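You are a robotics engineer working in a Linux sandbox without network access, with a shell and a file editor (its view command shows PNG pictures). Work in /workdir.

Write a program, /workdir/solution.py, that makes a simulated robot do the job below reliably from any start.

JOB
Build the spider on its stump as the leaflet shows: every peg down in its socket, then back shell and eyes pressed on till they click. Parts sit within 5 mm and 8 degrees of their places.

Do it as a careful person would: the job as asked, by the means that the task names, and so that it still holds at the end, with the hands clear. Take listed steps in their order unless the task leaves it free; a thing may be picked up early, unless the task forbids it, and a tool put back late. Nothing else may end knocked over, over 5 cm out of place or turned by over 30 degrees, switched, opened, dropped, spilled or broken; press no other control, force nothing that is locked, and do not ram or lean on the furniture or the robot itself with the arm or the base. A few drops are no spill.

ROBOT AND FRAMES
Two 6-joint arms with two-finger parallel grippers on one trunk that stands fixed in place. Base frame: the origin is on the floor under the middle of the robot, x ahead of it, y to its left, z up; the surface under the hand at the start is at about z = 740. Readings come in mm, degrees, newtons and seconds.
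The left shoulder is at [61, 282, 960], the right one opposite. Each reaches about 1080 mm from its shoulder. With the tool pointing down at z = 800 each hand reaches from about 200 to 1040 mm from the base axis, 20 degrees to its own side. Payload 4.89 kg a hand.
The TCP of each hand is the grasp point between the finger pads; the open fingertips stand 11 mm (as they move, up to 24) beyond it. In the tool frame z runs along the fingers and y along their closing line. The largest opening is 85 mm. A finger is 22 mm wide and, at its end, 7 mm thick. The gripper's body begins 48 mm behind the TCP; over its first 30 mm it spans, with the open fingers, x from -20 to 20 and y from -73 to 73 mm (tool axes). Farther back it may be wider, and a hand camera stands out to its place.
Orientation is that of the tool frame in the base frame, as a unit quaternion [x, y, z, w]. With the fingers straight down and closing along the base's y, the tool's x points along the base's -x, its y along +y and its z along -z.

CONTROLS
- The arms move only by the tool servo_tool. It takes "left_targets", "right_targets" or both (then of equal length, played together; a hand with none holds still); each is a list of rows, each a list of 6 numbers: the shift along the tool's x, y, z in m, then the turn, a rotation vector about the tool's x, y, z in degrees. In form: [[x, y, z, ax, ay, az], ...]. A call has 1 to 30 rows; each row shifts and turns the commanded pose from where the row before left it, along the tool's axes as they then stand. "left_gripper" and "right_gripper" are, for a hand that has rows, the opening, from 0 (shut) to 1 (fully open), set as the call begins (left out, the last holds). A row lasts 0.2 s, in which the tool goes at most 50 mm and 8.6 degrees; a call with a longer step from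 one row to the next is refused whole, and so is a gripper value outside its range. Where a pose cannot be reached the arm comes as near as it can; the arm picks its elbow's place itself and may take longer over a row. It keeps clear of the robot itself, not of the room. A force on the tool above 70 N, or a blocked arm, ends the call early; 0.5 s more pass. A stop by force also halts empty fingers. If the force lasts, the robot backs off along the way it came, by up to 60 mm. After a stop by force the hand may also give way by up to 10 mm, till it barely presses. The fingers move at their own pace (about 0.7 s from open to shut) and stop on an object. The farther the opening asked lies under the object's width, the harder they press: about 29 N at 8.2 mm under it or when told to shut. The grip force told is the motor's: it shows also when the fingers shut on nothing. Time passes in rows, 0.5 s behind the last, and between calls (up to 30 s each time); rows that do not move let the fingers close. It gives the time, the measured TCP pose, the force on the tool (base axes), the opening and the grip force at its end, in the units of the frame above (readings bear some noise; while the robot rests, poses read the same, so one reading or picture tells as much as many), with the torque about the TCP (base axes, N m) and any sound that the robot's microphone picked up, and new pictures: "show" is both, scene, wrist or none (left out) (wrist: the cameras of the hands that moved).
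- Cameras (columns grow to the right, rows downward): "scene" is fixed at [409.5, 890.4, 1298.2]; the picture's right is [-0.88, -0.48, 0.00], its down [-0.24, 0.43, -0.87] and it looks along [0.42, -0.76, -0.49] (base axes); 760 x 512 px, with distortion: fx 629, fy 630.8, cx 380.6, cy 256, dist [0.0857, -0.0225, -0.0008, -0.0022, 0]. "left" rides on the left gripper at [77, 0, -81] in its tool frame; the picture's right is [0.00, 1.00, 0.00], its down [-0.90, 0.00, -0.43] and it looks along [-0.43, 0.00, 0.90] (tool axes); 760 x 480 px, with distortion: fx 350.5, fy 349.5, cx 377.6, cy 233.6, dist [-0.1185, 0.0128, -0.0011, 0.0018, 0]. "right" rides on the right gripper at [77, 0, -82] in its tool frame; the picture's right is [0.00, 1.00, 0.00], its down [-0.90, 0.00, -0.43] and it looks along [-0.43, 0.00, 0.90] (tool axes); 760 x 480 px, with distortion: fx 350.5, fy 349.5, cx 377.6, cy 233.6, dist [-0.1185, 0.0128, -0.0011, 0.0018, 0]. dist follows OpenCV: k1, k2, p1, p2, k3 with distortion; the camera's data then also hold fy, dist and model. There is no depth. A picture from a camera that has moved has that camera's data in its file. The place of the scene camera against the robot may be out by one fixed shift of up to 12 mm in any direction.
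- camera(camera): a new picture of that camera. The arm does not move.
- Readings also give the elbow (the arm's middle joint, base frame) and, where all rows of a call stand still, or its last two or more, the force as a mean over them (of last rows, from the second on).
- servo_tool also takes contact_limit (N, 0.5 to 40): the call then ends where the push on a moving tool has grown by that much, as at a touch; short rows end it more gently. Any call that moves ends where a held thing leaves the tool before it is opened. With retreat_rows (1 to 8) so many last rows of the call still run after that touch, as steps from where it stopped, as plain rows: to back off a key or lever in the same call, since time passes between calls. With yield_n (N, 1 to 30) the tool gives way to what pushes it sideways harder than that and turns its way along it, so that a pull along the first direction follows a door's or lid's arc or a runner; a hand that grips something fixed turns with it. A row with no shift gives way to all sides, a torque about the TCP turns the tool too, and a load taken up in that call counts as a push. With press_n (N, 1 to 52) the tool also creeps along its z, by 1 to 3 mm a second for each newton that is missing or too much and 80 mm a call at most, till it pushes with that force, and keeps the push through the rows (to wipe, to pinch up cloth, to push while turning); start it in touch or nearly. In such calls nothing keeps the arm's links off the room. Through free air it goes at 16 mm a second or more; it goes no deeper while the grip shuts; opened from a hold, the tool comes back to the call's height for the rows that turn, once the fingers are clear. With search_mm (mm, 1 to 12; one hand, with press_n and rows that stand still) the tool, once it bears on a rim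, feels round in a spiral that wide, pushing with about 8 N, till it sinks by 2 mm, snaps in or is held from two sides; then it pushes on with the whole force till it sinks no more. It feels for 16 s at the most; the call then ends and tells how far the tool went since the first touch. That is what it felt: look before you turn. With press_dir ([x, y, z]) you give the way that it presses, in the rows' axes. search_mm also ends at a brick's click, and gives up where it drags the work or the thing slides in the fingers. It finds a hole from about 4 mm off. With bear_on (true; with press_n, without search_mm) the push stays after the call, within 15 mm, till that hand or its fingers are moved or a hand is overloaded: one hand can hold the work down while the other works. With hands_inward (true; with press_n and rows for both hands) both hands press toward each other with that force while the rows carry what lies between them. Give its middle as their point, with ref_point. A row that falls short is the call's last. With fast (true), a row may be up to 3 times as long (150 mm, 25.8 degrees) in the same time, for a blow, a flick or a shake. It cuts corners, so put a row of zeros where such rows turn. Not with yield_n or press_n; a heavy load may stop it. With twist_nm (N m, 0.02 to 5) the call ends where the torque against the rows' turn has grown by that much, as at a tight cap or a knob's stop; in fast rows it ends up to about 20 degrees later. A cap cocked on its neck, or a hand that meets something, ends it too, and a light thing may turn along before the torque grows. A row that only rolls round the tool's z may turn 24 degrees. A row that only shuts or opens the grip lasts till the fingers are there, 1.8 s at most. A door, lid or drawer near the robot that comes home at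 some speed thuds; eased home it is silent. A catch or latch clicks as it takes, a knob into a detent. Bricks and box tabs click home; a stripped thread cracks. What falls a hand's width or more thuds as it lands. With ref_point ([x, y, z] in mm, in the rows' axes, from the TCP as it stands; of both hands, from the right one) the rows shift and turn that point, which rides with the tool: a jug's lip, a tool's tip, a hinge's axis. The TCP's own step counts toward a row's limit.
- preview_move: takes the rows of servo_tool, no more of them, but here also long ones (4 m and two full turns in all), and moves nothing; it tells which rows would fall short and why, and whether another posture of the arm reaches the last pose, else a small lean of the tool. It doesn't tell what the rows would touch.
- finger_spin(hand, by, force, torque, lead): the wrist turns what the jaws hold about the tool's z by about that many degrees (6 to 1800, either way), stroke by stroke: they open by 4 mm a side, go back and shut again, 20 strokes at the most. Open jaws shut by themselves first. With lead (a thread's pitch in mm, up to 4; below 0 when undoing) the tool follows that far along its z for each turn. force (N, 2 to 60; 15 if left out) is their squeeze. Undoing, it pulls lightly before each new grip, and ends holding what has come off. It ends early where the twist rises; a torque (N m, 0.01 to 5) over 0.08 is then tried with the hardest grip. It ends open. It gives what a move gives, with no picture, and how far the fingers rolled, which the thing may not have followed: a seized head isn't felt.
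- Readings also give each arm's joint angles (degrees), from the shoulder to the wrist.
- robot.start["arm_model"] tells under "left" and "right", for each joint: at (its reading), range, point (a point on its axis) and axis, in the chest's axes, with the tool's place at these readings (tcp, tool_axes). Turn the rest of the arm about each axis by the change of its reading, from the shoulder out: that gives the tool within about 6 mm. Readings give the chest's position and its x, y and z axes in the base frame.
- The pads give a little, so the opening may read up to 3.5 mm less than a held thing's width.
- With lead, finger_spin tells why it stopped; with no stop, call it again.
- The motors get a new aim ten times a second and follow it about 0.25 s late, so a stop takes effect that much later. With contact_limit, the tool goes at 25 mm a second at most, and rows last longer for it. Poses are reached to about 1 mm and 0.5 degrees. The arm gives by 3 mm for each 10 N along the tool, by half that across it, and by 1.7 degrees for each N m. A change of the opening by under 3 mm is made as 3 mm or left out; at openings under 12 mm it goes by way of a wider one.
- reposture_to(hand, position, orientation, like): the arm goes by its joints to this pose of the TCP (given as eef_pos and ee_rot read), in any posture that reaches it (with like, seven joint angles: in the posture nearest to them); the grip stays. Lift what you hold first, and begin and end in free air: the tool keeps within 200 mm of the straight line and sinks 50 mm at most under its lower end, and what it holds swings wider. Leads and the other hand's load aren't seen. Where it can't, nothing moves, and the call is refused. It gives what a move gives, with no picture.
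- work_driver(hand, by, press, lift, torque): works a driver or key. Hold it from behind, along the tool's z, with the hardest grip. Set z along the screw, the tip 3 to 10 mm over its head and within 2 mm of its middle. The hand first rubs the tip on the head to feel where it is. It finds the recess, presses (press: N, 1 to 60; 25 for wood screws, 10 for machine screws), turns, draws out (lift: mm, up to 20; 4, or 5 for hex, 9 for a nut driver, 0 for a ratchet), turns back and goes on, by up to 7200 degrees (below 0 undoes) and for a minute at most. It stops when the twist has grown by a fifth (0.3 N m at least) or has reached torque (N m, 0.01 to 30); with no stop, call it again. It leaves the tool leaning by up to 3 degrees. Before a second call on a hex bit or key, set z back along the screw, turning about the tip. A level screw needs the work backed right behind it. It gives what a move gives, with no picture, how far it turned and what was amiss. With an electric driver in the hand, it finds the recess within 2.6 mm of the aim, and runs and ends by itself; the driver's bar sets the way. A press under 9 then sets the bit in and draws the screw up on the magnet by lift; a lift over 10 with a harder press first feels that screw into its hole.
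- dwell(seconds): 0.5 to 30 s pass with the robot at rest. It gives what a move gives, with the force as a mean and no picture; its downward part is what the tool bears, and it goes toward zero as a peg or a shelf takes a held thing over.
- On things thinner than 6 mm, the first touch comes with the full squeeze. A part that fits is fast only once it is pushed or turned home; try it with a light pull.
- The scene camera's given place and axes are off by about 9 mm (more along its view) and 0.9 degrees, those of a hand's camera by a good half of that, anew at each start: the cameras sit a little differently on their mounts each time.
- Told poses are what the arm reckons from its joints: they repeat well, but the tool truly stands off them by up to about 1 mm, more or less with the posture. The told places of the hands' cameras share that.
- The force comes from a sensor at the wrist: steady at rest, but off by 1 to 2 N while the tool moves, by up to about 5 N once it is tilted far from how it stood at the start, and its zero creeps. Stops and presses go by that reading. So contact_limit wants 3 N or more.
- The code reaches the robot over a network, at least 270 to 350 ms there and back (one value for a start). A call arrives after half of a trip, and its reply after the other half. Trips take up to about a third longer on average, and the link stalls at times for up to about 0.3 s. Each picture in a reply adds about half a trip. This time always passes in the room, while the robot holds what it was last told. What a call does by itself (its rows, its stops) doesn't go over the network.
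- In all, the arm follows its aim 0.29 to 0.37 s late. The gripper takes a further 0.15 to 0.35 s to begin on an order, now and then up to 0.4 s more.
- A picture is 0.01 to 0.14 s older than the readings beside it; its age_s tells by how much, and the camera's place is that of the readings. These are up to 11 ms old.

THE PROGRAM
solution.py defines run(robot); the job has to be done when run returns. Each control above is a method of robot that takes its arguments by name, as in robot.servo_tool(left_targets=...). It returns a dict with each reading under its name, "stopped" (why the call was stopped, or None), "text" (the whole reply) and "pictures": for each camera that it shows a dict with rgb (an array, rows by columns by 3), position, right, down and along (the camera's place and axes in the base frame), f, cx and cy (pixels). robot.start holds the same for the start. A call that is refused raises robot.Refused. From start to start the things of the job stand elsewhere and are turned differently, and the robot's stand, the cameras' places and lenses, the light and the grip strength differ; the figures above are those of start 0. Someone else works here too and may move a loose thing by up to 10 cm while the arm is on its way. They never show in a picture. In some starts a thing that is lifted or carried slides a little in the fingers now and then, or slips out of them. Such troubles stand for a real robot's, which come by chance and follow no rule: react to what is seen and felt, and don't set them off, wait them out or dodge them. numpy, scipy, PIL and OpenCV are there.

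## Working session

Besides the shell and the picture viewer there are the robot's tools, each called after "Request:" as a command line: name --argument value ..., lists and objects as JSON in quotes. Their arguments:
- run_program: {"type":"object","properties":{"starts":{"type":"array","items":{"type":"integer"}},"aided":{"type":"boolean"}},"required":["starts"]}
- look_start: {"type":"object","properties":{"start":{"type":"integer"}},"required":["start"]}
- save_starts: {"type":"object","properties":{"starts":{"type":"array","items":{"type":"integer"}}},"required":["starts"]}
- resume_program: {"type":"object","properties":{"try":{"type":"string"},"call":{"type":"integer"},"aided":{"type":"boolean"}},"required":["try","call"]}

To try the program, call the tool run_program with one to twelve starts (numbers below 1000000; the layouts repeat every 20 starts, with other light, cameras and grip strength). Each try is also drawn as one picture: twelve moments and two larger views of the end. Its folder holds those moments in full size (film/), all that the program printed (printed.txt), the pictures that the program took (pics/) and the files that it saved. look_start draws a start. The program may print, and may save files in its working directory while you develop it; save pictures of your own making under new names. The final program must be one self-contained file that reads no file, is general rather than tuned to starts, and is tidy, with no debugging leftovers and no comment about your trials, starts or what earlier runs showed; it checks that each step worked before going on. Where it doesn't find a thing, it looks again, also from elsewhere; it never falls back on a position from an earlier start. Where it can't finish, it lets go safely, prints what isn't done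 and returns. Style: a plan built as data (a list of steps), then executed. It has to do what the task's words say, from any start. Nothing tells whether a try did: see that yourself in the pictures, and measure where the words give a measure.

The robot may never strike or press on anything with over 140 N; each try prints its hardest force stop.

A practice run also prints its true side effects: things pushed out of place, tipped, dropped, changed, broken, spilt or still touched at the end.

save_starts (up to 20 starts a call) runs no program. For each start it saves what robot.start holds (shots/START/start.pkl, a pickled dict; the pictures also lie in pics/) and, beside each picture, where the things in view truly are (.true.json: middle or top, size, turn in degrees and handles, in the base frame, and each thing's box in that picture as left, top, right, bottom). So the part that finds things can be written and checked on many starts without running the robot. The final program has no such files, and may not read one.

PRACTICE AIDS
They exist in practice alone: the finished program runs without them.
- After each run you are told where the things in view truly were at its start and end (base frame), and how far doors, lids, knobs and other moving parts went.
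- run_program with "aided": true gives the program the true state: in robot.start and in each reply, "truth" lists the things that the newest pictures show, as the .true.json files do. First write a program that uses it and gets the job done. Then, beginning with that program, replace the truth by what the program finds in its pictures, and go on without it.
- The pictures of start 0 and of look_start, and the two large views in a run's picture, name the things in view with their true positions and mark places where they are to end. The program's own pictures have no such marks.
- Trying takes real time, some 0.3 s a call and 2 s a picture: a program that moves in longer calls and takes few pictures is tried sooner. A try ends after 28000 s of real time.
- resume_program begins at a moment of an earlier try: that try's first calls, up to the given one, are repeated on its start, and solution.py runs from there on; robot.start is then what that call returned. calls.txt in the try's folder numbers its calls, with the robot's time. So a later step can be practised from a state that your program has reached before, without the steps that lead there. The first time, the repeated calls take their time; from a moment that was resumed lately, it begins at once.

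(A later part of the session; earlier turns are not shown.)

```bash
cd /workdir && cat src/a_geometry.py src/b_models.py
```

```text
import contextlib
import functools
import itertools
from collections import namedtuple

import cv2
import numpy as np
from scipy.ndimage import binary_dilation, map_coordinates, uniform_filter
from scipy.optimize import least_squares, linear_sum_assignment
from scipy.spatial import ConvexHull, cKDTree
from scipy.spatial.transform import Rotation


# ---------------------------------------------------------------- geometry

def frame(pos=(0, 0, 0), yaw=0.0, pitch=0.0, roll=0.0):
    """A 4x4 pose from a place and turns about z, then the new y, then the new x."""
    T = np.eye(4)
    T[:3, :3] = Rotation.from_euler("ZYX", [yaw, pitch, roll], degrees=True).as_matrix()
    T[:3, 3] = pos
    return T


def twist(x):
    """A 4x4 pose from a shift and a rotation vector, or a stack of poses from rows of these."""
    x = np.asarray(x, float)
    T = np.tile(np.eye(4), (*x.shape[:-1], 1, 1))
    T[..., :3, :3] = Rotation.from_rotvec(np.radians(x[..., 3:])).as_matrix()
    T[..., :3, 3] = x[..., :3]
    return T


def untwist(T):
    return np.r_[T[:3, 3], Rotation.from_matrix(T[:3, :3]).as_rotvec(degrees=True)]


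def inv(T):
    return np.linalg.inv(T)


def apply(T, points):
    return np.asarray(points, float) @ T[:3, :3].T + T[:3, 3]


def shifted(T, x=0.0, y=0.0, z=0.0):
    """The pose T moved along the base axes."""
    return frame((x, y, z)) @ T


def backed(T, by):
    """The tool pose T drawn back along its fingers."""
    return T @ frame((0, 0, -by))


def heading(T):
    return np.degrees(np.arctan2(T[1, 0], T[0, 0]))


def tilt(T):
    return np.degrees(np.arccos(np.clip(T[2, 2], -1, 1)))


def wrap(angle):
    return (angle + 180.0) % 360.0 - 180.0


def norm(v):
    return np.linalg.norm(v, axis=-1)


def distance(A, B):
    """How far apart the places of two poses are."""
    return norm(A[:3, 3] - B[:3, 3])


def unit(v):
    return v / norm(v)


def ramp(v, low, high):
    return np.clip((v - low) / (high - low), 0, 1)


def lattice(centre, half, step):
    """Places on a grid round a centre; it is level unless a half height is given."""
    axes = (np.arange(-h, h + step / 2, step) for h in (*half, 0.0)[:3])
    return np.array(centre, float) + np.stack(np.meshgrid(*axes), -1).reshape(-1, 3)


def upright_along(direction):
    """A turn that takes the z axis to the direction."""
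    x, y, z = direction
    return frame(yaw=np.degrees(np.arctan2(y, x)), pitch=np.degrees(np.arctan2(np.hypot(x, y), z)))


# ---------------------------------------------------------------- shapes

def ball(centre, radii, n=160):
    k = np.arange(n) + 0.5
    z, turn = 1 - 2 * k / n, k * np.pi * (3 - 5 ** 0.5)
    s = np.sqrt(1 - z * z)
    return np.array(centre) + np.c_[s * np.cos(turn), s * np.sin(turn), z] * radii


def star(centre, radii):
    """A centre and six points round it."""
    return np.array(centre) + np.vstack([np.zeros(3), np.eye(3), -np.eye(3)]) * radii


def ring(centre, radius, n=32):
    turn = np.arange(n) * 2 * np.pi / n
    return np.array(centre) + radius * np.c_[np.cos(turn), np.sin(turn), 0 * turn]


def lathe(profile, x=0.0, y=0.0, n=32):
    """An upright round body from (radius, height) pairs."""
    return np.vstack([ring((x, y, z), r, n) for r, z in profile])


def rod(start, end, radii):
    """A round bar between two places, its radii spread evenly along it."""
    heights = np.linspace(0, norm(end - start), len(radii))
    return apply(frame(start) @ upright_along(end - start), lathe(zip(radii, heights), n=24))


def box(xs, ys, zs, rounding=0.0):
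    if not rounding:
        return np.array(list(itertools.product(xs, ys, zs)), float)
    core = box(*[(lo + rounding, hi - rounding) for lo, hi in (xs, ys, zs)])
    caps = np.array([d for d in itertools.product((-1, 0, 1), repeat=3) if any(d)])
    return (core[:, None] + rounding * caps / norm(caps)[:, None]).reshape(-1, 3)


class Piece:
    """A convex body. Its tone names the colour step at its outline; a flat piece hides nothing."""

    def __init__(self, points, tone=None):
        self.tone, self.planes = tone, None
        if np.ptp(points[:, 2]) > 0:
            hull = ConvexHull(points)
            points, self.planes = points[hull.vertices], np.unique(hull.equations.round(5), axis=0)
        self.points = points
        self.centre = (points.min(0) + points.max(0)) / 2
        self.radius = norm(points - self.centre).max()

    def hides(self, points, eye, margin):
        """Which of the lines from the points to the eye pass through the piece."""
        hidden = np.zeros(len(points), bool)
        if self.planes is None:
            return hidden
        way = eye - points
        near = norm(np.cross(self.centre - points, way)) < (self.radius + 2 * margin) * norm(way)
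        out = points[near] @ self.planes[:, :3].T + self.planes[:, 3] - margin
        rate = way[near] @ self.planes[:, :3].T + 1e-12
        enter = np.where(rate < 0, -out / rate, 0).max(1, initial=0)
        leave = np.where(rate > 0, -out / rate, 1).min(1, initial=1)
        hidden[near] = enter < leave
        return hidden

    def gap(self, points):
        """A lower bound on each point's distance from the piece, below zero inside it."""
        gap = norm(points - self.centre) - self.radius
        near = gap < 30
        if self.planes is not None:
            gap[near] = np.maximum(gap[near], (points[near] @ self.planes[:, :3].T + self.planes[:, 3]).max(1))
        return gap


def skin(pieces, step):
    """Points spread over the pieces' surfaces."""
    points = []
    for piece in pieces:
        spans = zip(piece.points.min(0), piece.points.max(0))
        axes = [np.linspace(low, high, int((high - low) / step) + 2) for low, high in spans]
        grid = np.stack(np.meshgrid(*axes), -1).reshape(-1, 3)
        gap = piece.gap(grid)
        points += [piece.points, grid[(gap < 0.01) & (gap > -step)]]
    points = np.vstack(points)
    return points[np.unique(np.rint(points / (0.8 * step)), axis=0, return_index=True)[1]]


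def gaps(pieces, pose, points):
    """Each point's distance from the nearest of the pieces."""
    local = apply(inv(pose), points)
    return np.min([piece.gap(local) for piece in pieces], axis=0)


class Model:
    """A thing's shape as convex pieces, and its colours from above as (colour, points) marks."""

    def __init__(self, pieces, marks=(), step=2.0):
        self.pieces, self.marks, self.step = pieces, marks, step

    def cloud(self):
        return skin(self.pieces, self.step)


# ---------------------------------------------------------------- the robot's hand

DOWN = frame(pitch=180)
CAMERA_ON_TOOL = frame((77, 0, -82), pitch=-25.46) @ frame(yaw=90)
FINGER_PIECES = 6


def fingertip(opening):
    """How far the fingertips stand beyond the TCP."""
    return np.sqrt(57.5 ** 2 - (opening / 2 - 5.7) ** 2) - 33.6


@functools.lru_cache(maxsize=None)
def gripper(opening):
    """The hand in the tool frame; the fingers are its first pieces."""
    half, tip = opening / 2, fingertip(opening)
    finger = [
        box((-11, 11), (half, half + 7.5), (tip - 37.5, tip), 1.0),
        np.vstack([box((-7.5, 7.5), (half + 7, half + 11), (tip - 5, tip - 4)),
                   box((-7.5, 7.5), (half + 7, half + 19), (tip - 40, tip - 38))]),
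        np.vstack([box((-14, 14), (half + 4, half + 31), (tip - 56, tip - 46)),
                   box((-19.5, 19.5), (half + 2, half + 13), (tip - 48, tip - 39)),
                   box((-19.5, 19.5), (7, 55 + 0.42 * half), (-88, -72))]),
    ]
    body = [box((-40, 40), (-45, 45), (-250, -80)), box((-57, -25), (-25, 25), (-120, -80)),
            box((40, 94), (-22, 22), (-125, -78))]
    return Model([Piece(p) for p in [p * (1, side, 1) for p in finger for side in (1, -1)] + body], step=6.0)


# ---------------------------------------------------------------- the kit

BENCH_Z = 740.0
SEAT_Z = 782.0  # tops of the sockets and racks; the frames of the stump and of the pegs lie at this height
PEG_LENGTH = 11.5


def socket(x, y, yaw):
    return frame((x, y, 0), yaw)


def leg_socket(yaw):
    return frame(yaw=yaw) @ frame((30, 0, 0))


ABDOMEN_SOCKETS = [socket(31, 0, 0)]
LONG_SOCKETS = [leg_socket(a) for a in (42, -42, 138, -138)]
SHORT_SOCKETS = [leg_socket(a) for a in (74, -74, 106, -106)]
FEELER_SOCKETS = [socket(-72, 17, 174), socket(-72, -17, -174)]
SOCKETS = ABDOMEN_SOCKETS + LONG_SOCKETS + SHORT_SOCKETS + FEELER_SOCKETS
SHELL_SEATS = [frame((0, 0, 8))]
EYE_SEATS = [frame((-46, 12.5, 17)), frame((-46, -12.5, 17))]

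SPINS = range(0, 360, 15)
Handle = namedtuple("Handle", "pose width reaches leans spins")  # a stretch, along the pose's z, to grip across

PEG = box((-4.5, 4.5), (-3.5, 3.5), (-PEG_LENGTH, 0.5), 0.6)
HIP_MARK = np.array([(0, 0, 3.5), (-3, 0, 3.5), (0, 0, -3), (0, 0, -8)])
HIP_HANDLES = [Handle(frame((-6, 0, 3.5), pitch=-90), 10.0, (8, 4), (90, 70, 50), (0, 180)),
               Handle(frame((-7, 0, -2.2), pitch=-90), 19.0, (8, 3.5), (90, 70, 50), (90, 270))]


class Kind(Model):
    """A kind of part.

    It is gripped at its hold point, where it is width wide, the fingertips going reach beyond that. For when
    it has fallen, it has inner marks, which show from any side, and handles. Round parts have no stand."""

    def __init__(self, name, pieces, marks, inner, handles, hold, reach, width, stand=None):
        super().__init__(pieces, marks)
        self.name, self.inner, self.handles = name, inner, handles
        self.hold, self.reach, self.width = np.array(hold, float), reach, width
        self.stand, self.round, self.spins = stand, stand is None, [0] if stand else SPINS


STUMP = Model(
    [Piece(apply(s, box((-4.8, 4.8), (-3.8, 3.8), [0])), "dark") for s in SOCKETS]
    + [Piece(apply(s, box((-7, 7), (-6, 6), (-16, -1.2)))) for s in SOCKETS]
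    + [Piece(lathe([(4, 8), (4, 13.3)]), "light"), Piece(lathe([(10.95, -1), (10.95, 7.65)]), "dark")]
    + [Piece(lathe([(3, 17), (3, 22.3)], *s[:2, 3]), "light") for s in EYE_SEATS]
    + [Piece(lathe([(7, 0), (7, 17)], *s[:2, 3])) for s in EYE_SEATS]
    + [Piece(ball((-44, 0, -1), (16, 22, 14))), Piece(lathe([(23, -16), (23, -1.2)])),
       Piece(lathe([(56, -42), (47, -16)])), Piece(box((-11, 11), (-72, 72), (-42, -35)))],
    [("dark", np.array([(-44, 0, 12), (-36, 0, 10), (-52, 0, 10), (0, 8, 8), (0, -8, 8), (-8, 0, 8)])),
     ("dark", np.array([s[:3, 3] for s in SOCKETS])),
     ("grey", ring((0, 0, -1), 19, 12)),
     ("grey", np.vstack([apply(s, [(0, 5, 0), (0, -5, 0), (6, 0, 0)]) for s in FEELER_SOCKETS])),
     ("brown", np.array([(x, y, -36) for x in (-5, 5) for y in (-52, 52)], float)),
     ("bench", ring((0, 0, -42), 100, 12))], 3.0)
RACK = Model([Piece(box((-11, 12), (-23, 23), (-42, -1))), Piece(box((-11, 12), (-40, 40), (-42, -35)))],
             [("steel", box((-6, 6), (-13, 13), [-1]))], 4.0)
CRADLE = Model([Piece(box((-11, 13), (-11, 11), (-42, -1))), Piece(box((13, 55), (-11, 11), (-42, -9))),
                Piece(box((-33, 77), (-11, 11), (-42, -35)))],
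               [("steel", box((-28, -16), (-6, 6), [-36]))], 4.0)


def limb(name, knee, ankle, foot, girth, tone, joint, hold, width):
    """A leg or feeler in the frame of its peg: x runs out along it, z up."""
    hip, knee, ankle, foot = (np.array([x, 0, z]) for x, z in ((6.1, 5.0), knee, ankle, foot))
    pieces = [
        Piece(box((-6, 7), (-5, 5), (0, 7), 0.6), tone),
        Piece(PEG, tone),
        Piece(rod(hip, knee, girth * np.array([3.5, 4.85, 5.35, 5.2])), tone),
        Piece(rod(knee, ankle, girth * np.array([5.2, 5.5, 5.1, 3.9])), tone),
        Piece(rod(ankle, foot, girth * np.array([4.0, 3.9, 3.3, 2.05])), tone),
        Piece(ball(knee, 6.3 * girth ** 2), joint),
        Piece(ball(ankle, 5.05 * girth ** 2), joint),
    ]
    thigh, shin, toe = (np.linspace(a, b, 5)[1:4] for a, b in ((hip, knee), (knee, ankle), (ankle, foot)))
    marks = [(joint, knee + box((0, -2), (0, -2.5, 2.5), [2])), (tone, thigh), (tone, box((-3, 3), (-2.5, 2.5), [6])),
             ("not " + tone, np.vstack([thigh + (0, y, 0) for y in (-12, 12)]))]
    if tone != "cream":  # in shade, cream is too like the bench
        marks.append((tone, np.vstack([shin[1:], toe])))
    inner = [(joint, star(knee, 2.5)), (joint, star(ankle, 1.5)), (tone, thigh), (tone, shin), (tone, toe),
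             (tone, HIP_MARK)]
    bars = [(thigh[1], knee - hip, width), (shin[0], ankle - knee, width), (shin[2], ankle - knee, width),
            (toe[0], foot - ankle, 8.0), (toe[1], foot - ankle, 8.0), (toe[2], foot - ankle, 6.0)]
    handles = [Handle(frame(place) @ upright_along(way), size, (8, 3.5), (90, 65, 115, 45, 135), SPINS)
               for place, way, size in bars]
    return Kind(name, pieces, marks, inner, handles + HIP_HANDLES, hold, 22.0, width, RACK)


def abdomen():
    centre, radii = np.array([40.0, 0, 14.1]), np.array([34.65, 23.8, 21.65])

    def on_back(points):
        flat = (points - centre)[:, :2] / radii[:2]
        return np.c_[points[:, :2], centre[2] + 0.5 + radii[2] * np.sqrt(1 - (flat ** 2).sum(1))]

    spots = [(25.2, 4.3, 7.3), (41.6, 4.8, 8.4), (57.4, 3.8, 6.0)]
    pieces = [Piece(box((-7, 11.5), (-5, 5), (0, 7), 0.6), "dark"), Piece(PEG, "dark"),
              Piece(ball(centre, radii, 700), "dark")]
    pieces += [Piece(on_back(ring((x, 0, 0), np.array([a, b, 0]))), "orange") for x, a, b in spots]
    marks = [("spot", on_back(box((41.6, 25.2, 57.4), (0, -2.5, 2.5), [0]))),
             ("dark", on_back(box((20, 34, 50, 62), (-14, 14), [0]))),
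             ("dark", box((-3, 1), (-2, 2), [6])), ("not dark", box((25, 55), (-33, 33), [14]))]
    inner = [("dark", star(centre, 18)), ("dark", ball(centre, 0.9 * radii, 16)), ("dark", HIP_MARK)]
    waist = Handle(frame(centre, pitch=90), 45.5, (14, 8), (90, 70, 110, 50, 130), SPINS)
    return Kind("abdomen", pieces, marks, inner, [waist] + HIP_HANDLES, centre, 16.0, 47.4, CRADLE)


LONG_LEG = limb("long leg", (45.6, 38.3), (86.5, 7.7), (108.5, -38.6), 1.0, "dark", "orange", (39, 0, 34), 10.8)
SHORT_LEG = limb("short leg", (38.1, 30.2), (72.2, 5.9), (90.2, -38.3), 1.0, "orange", "dark", (33, 0, 28), 10.8)
FEELER = limb("feeler", (21.4, 22.2), (40.1, 4.3), (49.9, -38.9), 0.95, "cream", "dark", (21, 0, 26), 10.0)
ABDOMEN = abdomen()
SHELL = Kind(
    "back shell",
    pieces=[Piece(lathe([(26, 0), (26, 7.6), (13, 13)], n=64), "red"),
            Piece(lathe([(12.9, 13), (12.9, 23.5), (9.2, 27.5), (5, 29.2), (1, 29.8)], n=48), "red")],
    marks=[("red", ring((0, 0, 22), 5, 4)), ("red", ring((0, 0, 8), 21, 10)), ("not red", ring((0, 0, 6), 38, 10))],
    inner=[("red", star((0, 0, 12), 11)), ("red", ring((0, 0, 4), 23, 10)), ("red", ring((0, 0, 23), 10, 5))],
    handles=[Handle(frame((0, 0, 22)), 25.6, (5,), range(0, 61, 10), [0]),
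             Handle(frame((0, 0, 4)), 52.0, (4,), range(0, 181, 15), [0])],
    hold=(0, 0, 19.5), reach=5.3, width=25.6)
EYE = Kind(
    "eye",
    pieces=[Piece(lathe([(7.45, 0), (7.45, 10), (5.9, 13.6), (3, 15.5)], n=48), "yellow"),
            Piece(ring((0, 0, 15.95), 2.75), "dark")],
    marks=[("yellow", ring((0, 0, 5), 4, 6)), ("yellow", ring((0, 0, 10), 5.5, 8)),
           ("not yellow", ring((0, 0, 8), 17, 10))],
    inner=[("yellow", star((0, 0, 7.5), 4.5)), ("yellow", ring((0, 0, 2), 6, 6))],
    handles=[Handle(frame((0, 0, 8)), 14.9, (5, 2.5, 0), range(0, 181, 15), [0])],
    hold=(0, 0, 8), reach=5.3, width=14.9)
```

```bash
cd /workdir && cat src/c_vision.py
```

```text
# ---------------------------------------------------------------- pictures

BENCH_RGB = np.array([200.0, 175.0, 132.0])
PLAIN = [("warmth", 0.2, 0.13), ("tan", 0.3, 0.22)]
COLOURS = {  # each a product of ramps: (feature, where it gives 0, where it gives 1)
    "orange": [("warmth", 0.12, 0.21), ("tan", 0.14, 0.22), ("light", 0.2, 0.35)],
    "spot": [("warmth", 0.07, 0.12), ("tan", 0.1, 0.15), ("light", 0.3, 0.45)],
    "red": [("warmth", 0.25, 0.4), ("tan", 0.24, 0.12)],
    "yellow": [("warmth", 0.22, 0.15), ("tan", 0.26, 0.4)],
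    "brown": [("warmth", 0.1, 0.15), ("light", 0.75, 0.6)],
    "dark": PLAIN + [("light", 0.58, 0.4)],
    "grey": PLAIN + [("tan", 0.12, 0.08), ("light", 0.3, 0.45), ("light", 1.15, 1.0)],
    "steel": [("tan", 0.05, 0.0), ("warmth", 0.12, 0.07)],
    "cream": PLAIN + [("tan", -0.01, 0.02), ("tan", 0.125, 0.095), ("light", 0.7, 0.9)],
    "bench": [("warmth", 0.16, 0.12), ("tan", 0.075, 0.105), ("tan", 0.28, 0.22), ("light", 0.35, 0.5)],
}
STEPS = {  # the colour mix that falls when one leaves a piece of that tone; for other tones any change counts
    "dark": (-0.4, -0.4, -0.2), "light": (0.35, 0.35, 0.3),
    "orange": (0.8, -0.4, -0.4), "red": (0.8, -0.9, 0.0), "yellow": (0.4, 0.4, -1.0),
}


class View:
    """One picture of a hand's camera, balanced on the bench's colour."""

    def __init__(self, picture, hand, opening):
        self.hand, self.lens = hand, picture
        self.told = np.eye(4)
        u, _, vt = np.linalg.svd(np.stack([picture[k] for k in ("right", "down", "along")], 1))
        self.told[:3, :3], self.told[:3, 3] = u @ vt, picture["position"]
        self.gripper = gripper(round(opening, 1))
        self.rgb = cv2.GaussianBlur(picture["rgb"].astype(np.float32), (0, 0), 0.7)
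        self.rgb *= (BENCH_RGB / self.bench_colour()).astype(np.float32)
        self.open = np.ones(self.rgb.shape[:2], bool)
        self.mask([self.fingers], 1)

    @property
    def pose(self):
        return self.told @ self.hand.mount

    @property
    def tool(self):
        return self.told @ inv(CAMERA_ON_TOOL)

    @property
    def fingers(self):
        return self.gripper.pieces[:FINGER_PIECES], self.tool

    def bench_colour(self):
        rgb = self.rgb[::4, ::4].reshape(-1, 3)
        r, g, b = rgb.T + 1
        tan = (g > 90) & (r / g > 1.0) & (r / g < 1.3) & (b / g > 0.6) & (b / g < 0.86)
        return np.median(rgb[tan], axis=0) if tan.sum() > 500 else BENCH_RGB

    def pixels(self, points, pose=None):
        """Where points in the base frame show in the picture."""
        q = apply(inv(self.pose if pose is None else pose), points)
        depth = np.maximum(q[..., 2], 1e-3)
        x, y = np.clip(q[..., 0] / depth, -2, 2), np.clip(q[..., 1] / depth, -2, 2)
        k1, k2, p1, p2, k3 = self.lens["dist"]
        r2 = x * x + y * y
        gain = 1 + r2 * (k1 + r2 * (k2 + r2 * k3))
        u = x * gain + 2 * p1 * x * y + p2 * (r2 + 2 * x * x)
        v = y * gain + 2 * p2 * x * y + p1 * (r2 + 2 * y * y)
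        return np.stack([self.lens["f"] * u + self.lens["cx"], self.lens["fy"] * v + self.lens["cy"]], -1)

    def covers(self, pixels, border=0):
        size = np.array(self.rgb.shape[1::-1])
        return ((pixels >= border) & (pixels <= size - 1 - border)).all(-1)

    def shows(self, colour, points):
        """How well the picture matches a colour at the points, and which of them the fingers leave in view."""
        pixels = self.pixels(points)
        u = np.rint(pixels[..., 0]).astype(int).clip(0, self.rgb.shape[1] - 1)
        v = np.rint(pixels[..., 1]).astype(int).clip(0, self.rgb.shape[0] - 1)
        r, g, b = np.moveaxis(self.rgb[v, u], -1, 0)
        features = {"warmth": (r - g) / (r + g + 12), "tan": (g - b) / (g + b + 12),
                    "light": (r + g + b) / BENCH_RGB.sum()}
        match = np.prod([ramp(features[name], *ends) for name, *ends in COLOURS[colour.split()[-1]]], axis=0)
        return 1 - match if colour.startswith("not ") else match, self.covers(pixels) & self.open[v, u]

    def mask(self, bodies, grow):
        """Leave the pixels that the (pieces, pose) bodies cover out of all searches for colours."""
        mask = np.zeros(self.rgb.shape[:2], np.uint8)
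        for pieces, pose in bodies:
            for piece in pieces:
                points = apply(pose, piece.points)
                if apply(inv(self.pose), points)[:, 2].min() > 2:
                    cv2.fillConvexPoly(mask, cv2.convexHull(np.rint(self.pixels(points)).astype(np.int32)), 1)
        self.open &= cv2.dilate(mask, np.ones((grow, grow), np.uint8)) == 0

    def hidden(self, points, bodies, margin=0.8):
        """Which points lie behind the fingers or behind one of the (pieces, pose) bodies."""
        hidden = np.zeros(len(points), bool)
        for pieces, pose in [self.fingers, *bodies]:
            local, eye = apply(inv(pose), points), apply(inv(pose), self.pose[:3, 3])
            for piece in pieces:
                hidden |= piece.hides(local, eye, margin)
        return hidden


def colour_match(views, colour, points):
    """How well the pictures show a colour at each row of points; near cameras count most."""
    total = count = nearest = 0
    for view in views:
        match, seen = view.shows(colour, points)
        weight = (200 / norm(points[:, 0] - view.pose[:3, 3])) ** 4
        total, count = total + weight * (match * seen).sum(1), count + weight * seen.sum(1)
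        nearest = np.maximum(nearest, weight * seen.any(1))
    return total / np.maximum(count, 0.5 * points.shape[1] * nearest + 1e-9)


def colour_score(views, marks, poses):
    """For each pose, how well the pictures show the model's (colour, points) marks."""
    score = np.ones(len(poses))
    for colour, points in marks:
        placed = np.einsum("nij,kj->nki", poses[:, :3, :3], points) + poses[:, None, :3, 3]
        score *= 0.05 + 0.95 * colour_match(views, colour, placed)
    return score ** (1 / len(marks))


def search(views, marks, places, turns, count=1, apart=20.0):
    """The best (score, pose) matches of the marks, kept apart. The first mark is tried over each place."""
    colour, key = marks[0][0], marks[0][1][0]
    best, poses = np.zeros(len(places)), np.tile(np.eye(4), (len(places), 1, 1))

    @functools.lru_cache(maxsize=None)
    def likely(height):
        return np.flatnonzero(colour_match(views, colour, places[:, None] + (0, 0, height)) > 0.25)

    for turn in turns:
        x, y, z = apply(turn, key)
        rows = likely(round(z))
        trial = np.tile(turn, (len(rows), 1, 1))
        trial[:, :3, 3] += places[rows] - (x, y, 0)
        score = colour_score(views, marks, trial)
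        better = score > best[rows]
        best[rows[better]], poses[rows[better]] = score[better], trial[better]
    found = []
    while len(found) < count and best.max(initial=0) > 0.2:
        k = best.argmax()
        top = (best >= 0.97 * best[k]) & (norm(places - places[k]) < apart / 2)
        found.append((best[k], shifted(poses[k], *(places[top].mean(0) - places[k]))))
        best = np.where(norm(places - places[k]) < apart, 0, best)
    return found


def search_near(views, model, pose, span, swing, count=1, apart=4.0):
    """Matches within span mm of a pose and swing degrees of its heading."""
    upright = shifted(pose, *-pose[:3, 3])
    turns = [frame(yaw=a) @ upright for a in np.linspace(-swing, swing, 2 * int(swing / 4) + 1)]
    places = lattice((*apply(pose, model.marks[0][1][0])[:2], pose[2, 3]), (span, span), 1.5)
    return search(views, model.marks, places, turns, count, apart)


def polish(views, kind, pose, sigma):
    """The pose near a given one where the part's inner marks match best."""
    rng, pivot = np.random.default_rng(0), frame(kind.hold)
    for scale in (1, 0.5, 0.25):
        steps = np.vstack([np.zeros(6), rng.normal(size=(600, 6)) * sigma * scale])
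        poses = pose @ pivot @ twist(steps) @ inv(pivot)
        pose = poses[colour_score(views, kind.inner, poses).argmax()]
    return pose


def leaders(scores, features, count, apart):
    """The indices of the best scores whose features lie apart."""
    chosen = []
    while len(chosen) < count and scores.max(initial=0) > 0.2:
        chosen.append(scores.argmax())
        scores = np.where(norm(features - features[chosen[-1]]) < apart, 0, scores)
    return chosen


def blobs(views, colour, places, radius):
    """The places where two pictures or more show a patch of that colour and size, the clearest first."""
    places = places[sum(np.multiply(*view.shows(colour, places)) for view in views) > 1.2]
    scores = colour_match(views, colour, places[:, None] + star((0, 0, 0), 0.55 * radius))
    scores *= colour_match(views, "not " + colour, places[:, None] + ring((0, 0, 0), 2.2 * radius, 10))
    return places[leaders(scores, places, 16, 8)]


def search_freely(views, kind, places, count):
    """Likely poses of a part that may lie in any way, one of its inner marks at one of the places."""
    spins = np.array([frame(yaw=a) for a in range(0, 1 if kind.round else 360, 12)])
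    turns = np.vstack([upright_along(axis) @ spins for axis in ball((0, 0, 0), 1, 300)])
    lowest = (turns[:, 2, :3] @ kind.cloud[::7].T).min(1)
    patches = {colour: blobs(views, colour, places, kind.width / 2) for colour in dict(kind.inner)}

    def best(poses, scores, count):
        features = np.c_[poses[:, :3, 3] / 20, poses[:, :3, 2], poses[:, :3, 0] * (not kind.round)]
        return [(scores[k], poses[k]) for k in leaders(scores, features, count, 0.6)]

    found = [(0.0, np.eye(4))]
    for colour, points in kind.inner:
        for place in patches[colour]:
            poses = frame(place) @ turns @ frame(-points.mean(0))
            height = poses[:, 2, 3] + lowest - BENCH_Z
            resting = poses.copy()
            resting[:, 2, 3] -= height
            poses = np.vstack([poses[height > 3], resting[(height > -8) & (height < kind.width)]])
            found += best(poses, colour_score(views, kind.inner, poses), count)
    scores, poses = map(np.array, zip(*found))
    return [pose for _, pose in best(poses, scores, count)]


# ---------------------------------------------------------------- fitting outlines

Edges = namedtuple("Edges", "points pixels normals weights expected")
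Fit = namedtuple("Fit", "pose support")


def outline(view, pieces, pose, bodies):
    """Points on the pieces' visible outlines (model frame), their outward pixel normals and tones."""
    seen_from = inv(view.pose) @ pose
    points, normals, tones, owners = [], [], [], []
    for k, piece in enumerate(pieces):
        q = apply(seen_from, piece.points)
        if piece.tone is None or q[:, 2].min() < 20:
            continue
        flat = view.lens["f"] * q[:, :2] / q[:, 2:]
        order = cv2.convexHull(flat.astype(np.float32), returnPoints=False).ravel()
        order = np.r_[order, order[0]]
        lengths = norm(np.diff(flat[order], axis=0))
        run = np.r_[0, np.cumsum(lengths)]
        at = np.arange(1.0, run[-1], 2.5)
        side = np.searchsorted(run, at) - 1
        keep = (lengths[side] < 10) | (np.minimum(at - run[side], run[side + 1] - at) > 2)
        at, side = at[keep], side[keep]
        start, way = piece.points[order[side]], piece.points[order[side + 1]] - piece.points[order[side]]
        here = start + way * ((at - run[side]) / lengths[side])[:, None]
        along = view.pixels(apply(pose, here + 0.01 * way)) - view.pixels(apply(pose, here))
        points.append(here)
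        normals.append(np.c_[along[:, 1], -along[:, 0]] / (norm(along)[:, None] + 1e-12))
        tones += [piece.tone] * len(here)
        owners += [k] * len(here)
    if not points:
        return np.zeros((0, 3)), np.zeros((0, 2)), np.array([], str)
    points, normals, tones, owners = np.vstack(points), np.vstack(normals), np.array(tones), np.array(owners)
    placed = apply(pose, points)
    seen = view.covers(view.pixels(placed), 10) & ~view.hidden(placed, bodies)
    eye = inv(seen_from)[:3, 3]
    behind = points + 15 * (points - eye) / norm(points - eye)[:, None]
    for k, piece in enumerate(pieces):  # an outline shows neither behind a piece nor against one of its own tone
        lost = piece.hides(points, eye, 0.3) | piece.hides(behind, eye, -0.3) & (tones == piece.tone)
        seen &= ~lost | (owners == k)
    return points[seen], normals[seen], tones[seen]


def find_edges(view, pieces, pose, bodies, reach):
    """For each outline point, the colour step of its kind within reach pixels along its normal."""
    points, normals, tones = outline(view, pieces, pose, bodies)
    pixels = view.pixels(apply(pose, points))
    offsets = np.arange(-reach - 1, reach + 1.1, 0.5)
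    lines = pixels[:, None] + offsets[None, :, None] * normals[:, None]
    profile = np.stack([map_coordinates(channel, [lines[..., 1], lines[..., 0]], order=1, mode="nearest")
                        for channel in np.moveaxis(view.rgb, -1, 0)], -1)
    change, offsets = profile[:, :-2] - profile[:, 2:], offsets[1:-1]
    fall = 0.6 * norm(change)
    for tone in set(tones) & set(STEPS):
        fall[tones == tone] = change[tones == tone] @ STEPS[tone]
    before, mid, after = fall[:, :-2], fall[:, 1:-1], fall[:, 2:]
    peaks = np.where((mid >= before) & (mid > after) & (mid > 2.5), mid, 0)
    rows, k = np.arange(len(points)), (np.sqrt(peaks) / (1 + (offsets[1:-1] / reach) ** 2)).argmax(1)
    before, mid, after, found = before[rows, k], mid[rows, k], after[rows, k], peaks[rows, k] > 0
    offset = offsets[k + 1] + 0.25 * (before - after) / np.minimum(before - 2 * mid + after, -1e-6)
    return Edges(points[found], (pixels + offset[:, None] * normals)[found], normals[found],
                 np.minimum(mid[found] / 12, 1), len(points))


def fit_pose(views, model, pose, sigma, bodies=(), reaches=(5, 3, 2, 1.5), pivot=None):
    """The model's pose refined on its outlines, and the share of them that the pictures bear out.

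    sigma is the room for each shift and turn: in the model's axes at a pivot, else in the base's axes."""
    sigma, x = np.maximum(sigma, 1e-3), np.zeros(6)
    before = frame(pose[:3, 3]) if pivot is None else pose @ frame(pivot)
    after = inv(before) @ pose

    def misses(y):
        placed = before @ twist(y) @ after
        return np.concatenate([((view.pixels(apply(placed, e.points)) - e.pixels) * e.normals).sum(1)
                               for view, e in zip(views, edges)])

    for reach in reaches:
        edges = [find_edges(view, model.pieces, before @ twist(x) @ after, bodies, reach) for view in views]
        weights, miss = np.concatenate([e.weights for e in edges]), misses(x)
        slope = np.stack([(misses(x + 0.01 * d) - miss) / 0.01 for d in np.eye(6)], 1)
        change = np.zeros(6)
        for scale in np.geomspace(reach, 0.25 * reach, 6):
            trust = weights / (1 + ((miss + slope @ change) / scale) ** 2) ** 2
            normal = slope.T @ (slope * trust[:, None]) + np.diag(sigma ** -2.0)
            change = -np.linalg.solve(normal, slope.T @ (trust * miss) + x / sigma ** 2)
        x = x + change
    support = (abs(misses(x)) < 0.8).sum() / max(sum(e.expected for e in edges), 20)
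    return Fit(before @ twist(x) @ after, support)


def best_fit(fits):
    return max(fits, key=lambda fit: fit.support, default=Fit(None, 0.0))
```

```bash
cd /workdir && cat src/d_hand.py src/e_calib.py src/f_bench.py
```

```text
# ---------------------------------------------------------------- moving an arm

STILL = [0.0] * 6
HOVER = 45.0  # how far back from a grip the hand looks at it
TRAVEL_Z = 925.0  # TCP height at which a held leg's foot clears the spider's knees


class Failure(Exception):
    """A step that did not work."""


def tool_pose(pos, yaw=0.0, lean=0.0):
    """The fingers down, leaning by lean toward the heading yaw; the camera trails behind."""
    return frame(pos, yaw, -lean) @ DOWN


def raised(T):
    """The tool pose T drawn back to the height of travel."""
    return backed(T, max(TRAVEL_Z - T[2, 3], 0) / max(-T[2, 2], 0.5))


def aimed(point, away, yaw=0.0, lean=0.0):
    """The tool pose whose camera has the point that far away, just clear of the fingers."""
    tool = tool_pose((0, 0, 0), yaw, lean)
    return shifted(tool, *(point - apply(tool @ CAMERA_ON_TOOL, np.array([0, -0.2, 0.98]) * away)))


class Hand:
    """An arm with its gripper and camera. pose is the pose that it was last sent to."""

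    def __init__(self, robot, name):
        self.robot, self.name, self.side = robot, name, 1 if name == "left" else -1
        self.base = np.add(robot.start["chest position"], robot.start["arm_model"][name]["point"][0])
        self.home = tool_pose((560, 430 * self.side, 980))
        self.mount = np.eye(4)  # the camera's true place against its told one
        self.stump = None  # the stump's pose as this arm reckons it
        self.part = self.grasp = self.width = None  # what it holds, the tool's pose in that part's frame, the gap
        self.clicks = 0
        self.reading = robot.start
        self.pose = self.picture().tool

    @property
    def opening(self):
        return self.reading[self.name + "_width"]

    @property
    def force(self):
        return np.array(self.reading[self.name + "_contact_force"])

    def measured(self):
        T = np.eye(4)
        T[:3, :3] = Rotation.from_quat(self.reading[self.name + "_ee_rot"]).as_matrix()
        T[:3, 3] = self.reading[self.name + "_eef_pos"] + self.bias
        return T

    def picture(self):
        view = View(self.reading["pictures"][self.name], self, self.opening)
        self.bias = view.tool[:3, 3] - self.reading[self.name + "_eef_pos"]
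        return view

    def look(self):
        self.servo([STILL], show="wrist")
        return self.picture()

    def arm(self, T):
        """The middles of the three wrist joints, the arm's swing and the wrist's roll."""
        wrist = T[:3, 3] - 242 * T[:3, 2]
        x, y, _ = wrist - self.base
        swing = np.arctan2(y, x) + self.side * np.arcsin(134 / max(np.hypot(x, y), 135))
        inward = self.side * np.array([np.sin(swing), -np.cos(swing), 0])
        ahead = self.side * np.cross(inward, T[:3, 2])
        ahead /= norm(ahead) + 1e-9
        roll = np.arctan2(np.cross(ahead, T[:3, 0]) @ T[:3, 2], -ahead @ T[:3, 0])
        return wrist - np.cumsum([0 * ahead, 100 * ahead, 134 * inward], axis=0), np.degrees(swing), np.degrees(roll)

    def reaches(self, *poses, spare=0.0):
        return all(300 < norm(joints[-1] - self.base) < 811 - spare and abs(roll) < 172 - spare / 2
                   for joints, _, roll in map(self.arm, poses))

    def angles(self, T):
        """The tool's yaw, counted the way round that the wrist allows, and its tip about its own x and y."""
        x, y, z, w = Rotation.from_matrix((T @ DOWN)[:3, :3]).as_quat()
        _, swing, roll = self.arm(T)
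        yaw = swing + roll + wrap(2 * np.degrees(np.arctan2(z, w)) - swing - roll)
        return np.r_[yaw, untwist(frame(yaw=-yaw) @ T @ DOWN)[3:5]]

    def path(self, poses, step):
        """Poses a row apart along the straight lines through the given ones."""
        path = []
        for pair in zip(poses, poses[1:]):
            start, end = (np.r_[T[:3, 3], self.angles(T)] for T in pair)
            change = end - start
            count = int(max(norm(change[:3]) / step, (abs(change[3]) + norm(change[4:])) / 8)) + 1
            path += [frame(x[:3], x[3]) @ twist((0, 0, 0, *x[4:], 0)) @ DOWN
                     for x in np.linspace(start, end, count + 1)[1:]]
        return path

    def rows(self, targets, step):
        path = self.path([self.pose, *targets], step)
        return [untwist(inv(at) @ to) * (1e-3, 1e-3, 1e-3, 1, 1, 1) for at, to in zip([self.pose] + path, path)]

    def servo(self, rows, opening=None, **options):
        """Play the rows; tells why the call was stopped, if it was."""
        if opening is not None:
            options[self.name + "_gripper"] = float(np.clip(opening / 85, 0, 1))
        options[self.name + "_targets"] = [[float(v) for v in row] for row in rows]
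        try:
            self.reading = self.robot.servo_tool(**options)
        except self.robot.Refused as refusal:
            raise Failure(f"a move of the {self.name} arm was refused: {refusal}") from refusal
        self.clicks += any(line.startswith("heard") and ("snap" in line or "click" in line)
                           for line in self.reading["text"].splitlines())
        for row in rows:
            self.pose = self.pose @ twist(np.multiply(row, (1e3, 1e3, 1e3, 1, 1, 1)))
        off = untwist(inv(self.pose) @ self.measured())
        if self.reading["stopped"] or "press_n" in options or norm(off[:3]) > 4 or norm(off[3:]) > 2:
            self.pose = self.measured()
        if self.part and self.opening < self.width - 4:
            part = self.give_up()
            part.lost = True
            raise Failure(f"the {part.kind.name} has slipped out of the fingers")
        return self.reading["stopped"]

    def move(self, *targets, step=40.0, opening=None):
        """Go through the poses in straight lines, in free air, and learn from where the tool lands."""
        for way in (targets, targets[-1:]):
            rows = self.rows(way, step) + [STILL] * 2
            for first in range(0, len(rows), 30):
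                if self.servo(rows[first:first + 30], opening):
                    raise Failure(f"the {self.name} arm was stopped: {self.reading['stopped']}")
            if distance(self.pose, targets[-1]) < 2:
                break
        else:
            raise Failure(f"the {self.name} arm fell short of its goal")
        self.pose = self.pose @ twist(0.4 * untwist(inv(self.pose) @ self.measured()))

    def feel(self, target, force, step):
        """Go toward the pose and stop at a touch; tells whether there was one."""
        rows = self.rows([target], step)
        return any(self.servo(rows[first:first + 30], contact_limit=force) for first in range(0, len(rows), 30))

    def push(self, force, **options):
        """Press straight down with a force, then ease off."""
        rest, down = self.force[2], -self.pose[2, :3]
        self.servo([STILL] * 3, press_n=force, press_dir=list(down), **options)
        for _ in range(3):
            if self.force[2] - rest > 2:
                self.servo([np.r_[-down * (self.force[2] - rest) / 2000, 0, 0, 0]] + [STILL] * 3)
        self.pose = self.measured()

    def travel(self, target, opening=None):
        """Go to the pose over the top of everything on the bench."""
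        way = [raised(self.pose), raised(target)]
        if not self.reaches(*self.path(way, 40)):
            way[1:1] = [shifted(T, -100, 60 * self.side) for T in way]
        self.move(*way, target, opening=opening)

    def grip(self, opening):
        self.servo([STILL], opening)
        return self.opening

    def hold(self, part, grasp):
        self.part, self.grasp, self.width = part, grasp, self.opening

    def give_up(self):
        """The part counts as no longer held, and as being where the fingers had it."""
        part, self.part = self.part, None
        part.pose = self.pose @ inv(self.grasp)
        return part

    def release(self, room=7):
        """Open the fingers and draw them back."""
        self.give_up()
        self.grip(self.width + room)
        self.move(backed(self.pose, HOVER), step=12)

    def park(self):
        if distance(self.pose, self.home) > 10:
            self.travel(self.home)


# ---------------------------------------------------------------- the cameras' mounts

CALIBRATION_VIEWS = [  # distance, yaw, lean
    (170, 0, 15), (150, 0, 35), (150, 90, 0), (150, -90, 0), (160, 90, 30), (160, -90, 30), (150, 140, 0),
    (170, 45, 30), (170, -45, 30), (150, -140, 0), (200, 0, 25), (160, 60, 15), (160, -60, 15),
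]


def locate_stump(view, guess, span):
    """The stump as this one picture has it, given a guess that is good to the span."""
    matches = search_near([view], STUMP, guess, span, span / 2, 3)
    return best_fit(fit_pose([view], STUMP, pose, (3, 3, 6, 0.5, 0.5, 3), reaches=(5, 4, 3, 2, 1.5))
                    for _, pose in matches)


def solve_mount(hand, views, poses):
    """Set the camera's true mount and the stump's pose from the poses that single views gave."""
    seen = [inv(view.pose) @ pose for view, pose in zip(views, poses)]
    stump = frame((*np.mean([p[:2, 3] for p in poses], 0), SEAT_Z), heading(poses[0]))

    def unpack(x):
        return twist(x[:6]), stump @ frame(x[6:9], x[9])

    def misses(x):
        mount, pose = unpack(x)
        out = [untwist(inv(pose) @ view.told @ mount @ s) / (0.25, 0.25, 0.3, 0.3, 0.3, 0.15)
               for view, s in zip(views, seen)]
        return np.concatenate(out + [x / (8, 8, 8, 1, 1, 1, 50, 50, 1.0, 5)])

    hand.mount, hand.stump = unpack(least_squares(misses, np.zeros(10), loss="soft_l1").x)


def calibrate(hand, guess):
    """Look at the stump from several sides to learn where the camera sits; gives the views, or none."""
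    stations = [(yaw, aimed(apply(guess, (-10, 0, 0)), away, yaw, lean)) for away, yaw, lean in CALIBRATION_VIEWS]
    stations = [station for station in stations if hand.reaches(station[1], raised(station[1]), spare=6)]
    views, poses = [], []
    for tried, (_, tool) in enumerate(stations[:1] + sorted(stations[1:7], key=lambda s: s[0]) + stations[7:]):
        if len(views) >= 7 or tried >= len(views) + 3:
            break
        hand.travel(tool, 85)
        view = hand.look()
        fit = locate_stump(view, poses[0] if poses else guess, 20 if poses else 30)
        if fit.support > 0.6:
            views.append(view)
            poses.append(fit.pose)
    if len(views) < 4:
        return []
    for _ in range(2):
        solve_mount(hand, views, poses)
        poses = [fit_pose([view], STUMP, hand.stump, (3, 3, 6, 0.5, 0.5, 3)).pose for view in views]
    solve_mount(hand, views, poses)
    return views


# ---------------------------------------------------------------- what is on the bench

KIT = {ABDOMEN: 1, LONG_LEG: 4, SHORT_LEG: 4, FEELER: 2, SHELL: 1, EYE: 2}
WORK_AREA = (850, 0, 0), (350, 700)  # its middle and half its size
OVERVIEWS = [  # x, y out to the hand's side, yaw to that side, lean; the later rounds are for what is still missing
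    [(640, 300, 0, 0), (780, 450, 0, 0), (780, 150, 0, 0)],
    [(860, 300, 0, 10), (760, 20, -30, 10), (700, 520, 30, 0), (560, 150, 0, 0)],
    [(800, 380, -90, 0), (780, 220, 90, 0), (740, 80, -60, 0), (560, 450, 0, 0)],
]


class Part:
    """A thing where it was last seen, the seat that it has been fitted to, and the grips that have missed it."""

    def __init__(self, kind, pose):
        self.kind, self.pose, self.seat, self.lost, self.missed = kind, pose, None, False, []

    @property
    def body(self):
        return self.kind.pieces, self.pose

    @property
    def core(self):
        return apply(self.pose, self.kind.hold)

    @property
    def fallen(self):
        return tilt(self.pose) > 10 or abs(self.pose[2, 3] - (BENCH_Z if self.kind.round else SEAT_Z)) > 4


class Bench:
    """The hands, and what they have seen."""

    def __init__(self, robot):
        self.hands = [Hand(robot, "left"), Hand(robot, "right")]
        self.stump, self.parts, self.fixtures = None, [], []
        self.bare = self.clutter = np.zeros((0, 3))

    def of_kind(self, kind):
        return [part for part in self.parts if part.kind is kind]

    def things(self, without=None):
        return [thing for thing in self.fixtures + self.parts if thing is not without]

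    def bodies(self, near, without=None):
        """The things that may hide something at that pose, as (pieces, pose)."""
        return [thing.body for thing in self.things(without) if distance(thing.pose, near) < 150]

    def cloud(self, without=None):
        return np.vstack([apply(thing.pose, thing.kind.cloud) for thing in self.things(without)])

    def vacant(self, part, pose):
        """Whether no other part is known to be where the part would be at that pose."""
        return all(norm(other.core - apply(pose, part.kind.hold)) > 10 for other in self.parts if other is not part)

    def other(self, hand):
        return self.hands[hand is self.hands[0]]

    def use(self, hand):
        """Get the other arm out of this one's way."""
        self.other(hand).park()

    def overviews(self, stations):
        views = []
        for hand in self.hands:
            self.use(hand)
            for x, y, yaw, lean in stations:
                tool = tool_pose((x, y * hand.side, 1010), yaw * hand.side, lean)
                if hand.reaches(tool):
                    hand.travel(tool, 85)
                    views.append(hand.look())
        return views

    def map_floor(self, views):
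        """Note where the bare top shows, and stand columns on large unknown things."""
        centre, half = WORK_AREA
        cells = lattice(centre, half, 10) + (0, 0, BENCH_Z)
        samples = [view.shows("bench", cells) for view in views]
        bare = np.any([seen & (match > 0.5) for match, seen in samples], axis=0)
        unknown = np.any([seen for _, seen in samples], axis=0) & ~bare
        unknown &= cKDTree(self.cloud()[:, :2]).query(cells[:, :2])[0] > 20
        large = uniform_filter(unknown.reshape(-1, half[0] // 5 + 1).astype(float), 11) > 0.62
        unknown &= binary_dilation(large, iterations=4).ravel()
        unknown |= large.ravel()
        self.bare = cells[bare]
        self.clutter = np.vstack([cells[unknown] + (0, 0, z) for z in range(0, 270, 20)])


def slack(kind):
    """How far a standing part may be off a rough pose, for each shift and turn."""
    return np.array((4, 4, 0.3, 0.3, 0.3, 0) if kind.round else (4, 4, 0.5, 1, 1, 4))


def standing(kind):
    """The poses at the origin that a part has as it stands on the bench or in its rack."""
    if kind.round:
        return [frame((0, 0, BENCH_Z))]
    return [frame((0, 0, SEAT_Z), yaw, 0 if kind is ABDOMEN else 1) for yaw in range(0, 360, 5)]


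def find_parts(bench, views, kind):
    """Add the parts of a kind that are still missing, as far as the pictures show them."""
    places = lattice(*WORK_AREA, 3)
    if len(bench.clutter):
        places = places[cKDTree(bench.clutter).query(places + (0, 0, BENCH_Z), distance_upper_bound=12)[0] > 12]
    missing = KIT[kind] - len(bench.of_kind(kind))
    marks, found = kind.marks + (kind.stand.marks if kind.stand else []), []
    for score, pose in search(views, marks, places, standing(kind), KIT[kind] + 3, 14.0):
        fit = fit_pose(views, kind, pose, slack(kind), bench.bodies(pose), (3, 2, 1.5))
        found.append((score ** 2 * fit.support, fit.pose))
    for merit, pose in sorted(found, key=lambda f: -f[0]):
        apart = all(norm(part.core - apply(pose, kind.hold)) > 14 for part in bench.parts)
        if missing and apart and merit > 0.27:
            bench.parts.append(Part(kind, pose))
            if kind.stand:
                bench.fixtures.append(Part(kind.stand, frame((*pose[:2, 3], SEAT_Z), heading(pose))))
            missing -= 1


def find_stump(bench, views):
    """Find the stump and learn the cameras' mounts on it."""
    turns = [frame((0, 0, SEAT_Z), yaw) for yaw in range(0, 360, 8)]
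    for _, guess in search(views, STUMP.marks, lattice((780, 0, 0), (180, 400), 4), turns, 3, 60.0):
        for hand in sorted(bench.hands, key=lambda hand: -hand.side * guess[1, 3]):
            bench.use(hand)
            if not calibrate(hand, guess):
                break
            guess = hand.stump
        else:
            middle = np.mean([hand.stump[:3, 3] for hand in bench.hands], axis=0)
            bench.stump = Part(STUMP, frame(middle, heading(guess)))
            bench.fixtures.append(bench.stump)
            return


def survey(bench):
    """Find the stump and every part, looking from further places while something is missing."""
    views = [hand.picture() for hand in bench.hands]
    for stations in OVERVIEWS:
        views = views[-6:] + bench.overviews(stations)
        if bench.stump is None:
            find_stump(bench, views)
        if bench.stump is None:
            continue
        bench.map_floor(views)
        for kind in KIT:
            find_parts(bench, views, kind)
        if len(bench.parts) == sum(KIT.values()):
            return
    raise Failure("the stump or some of the parts were not found")
```

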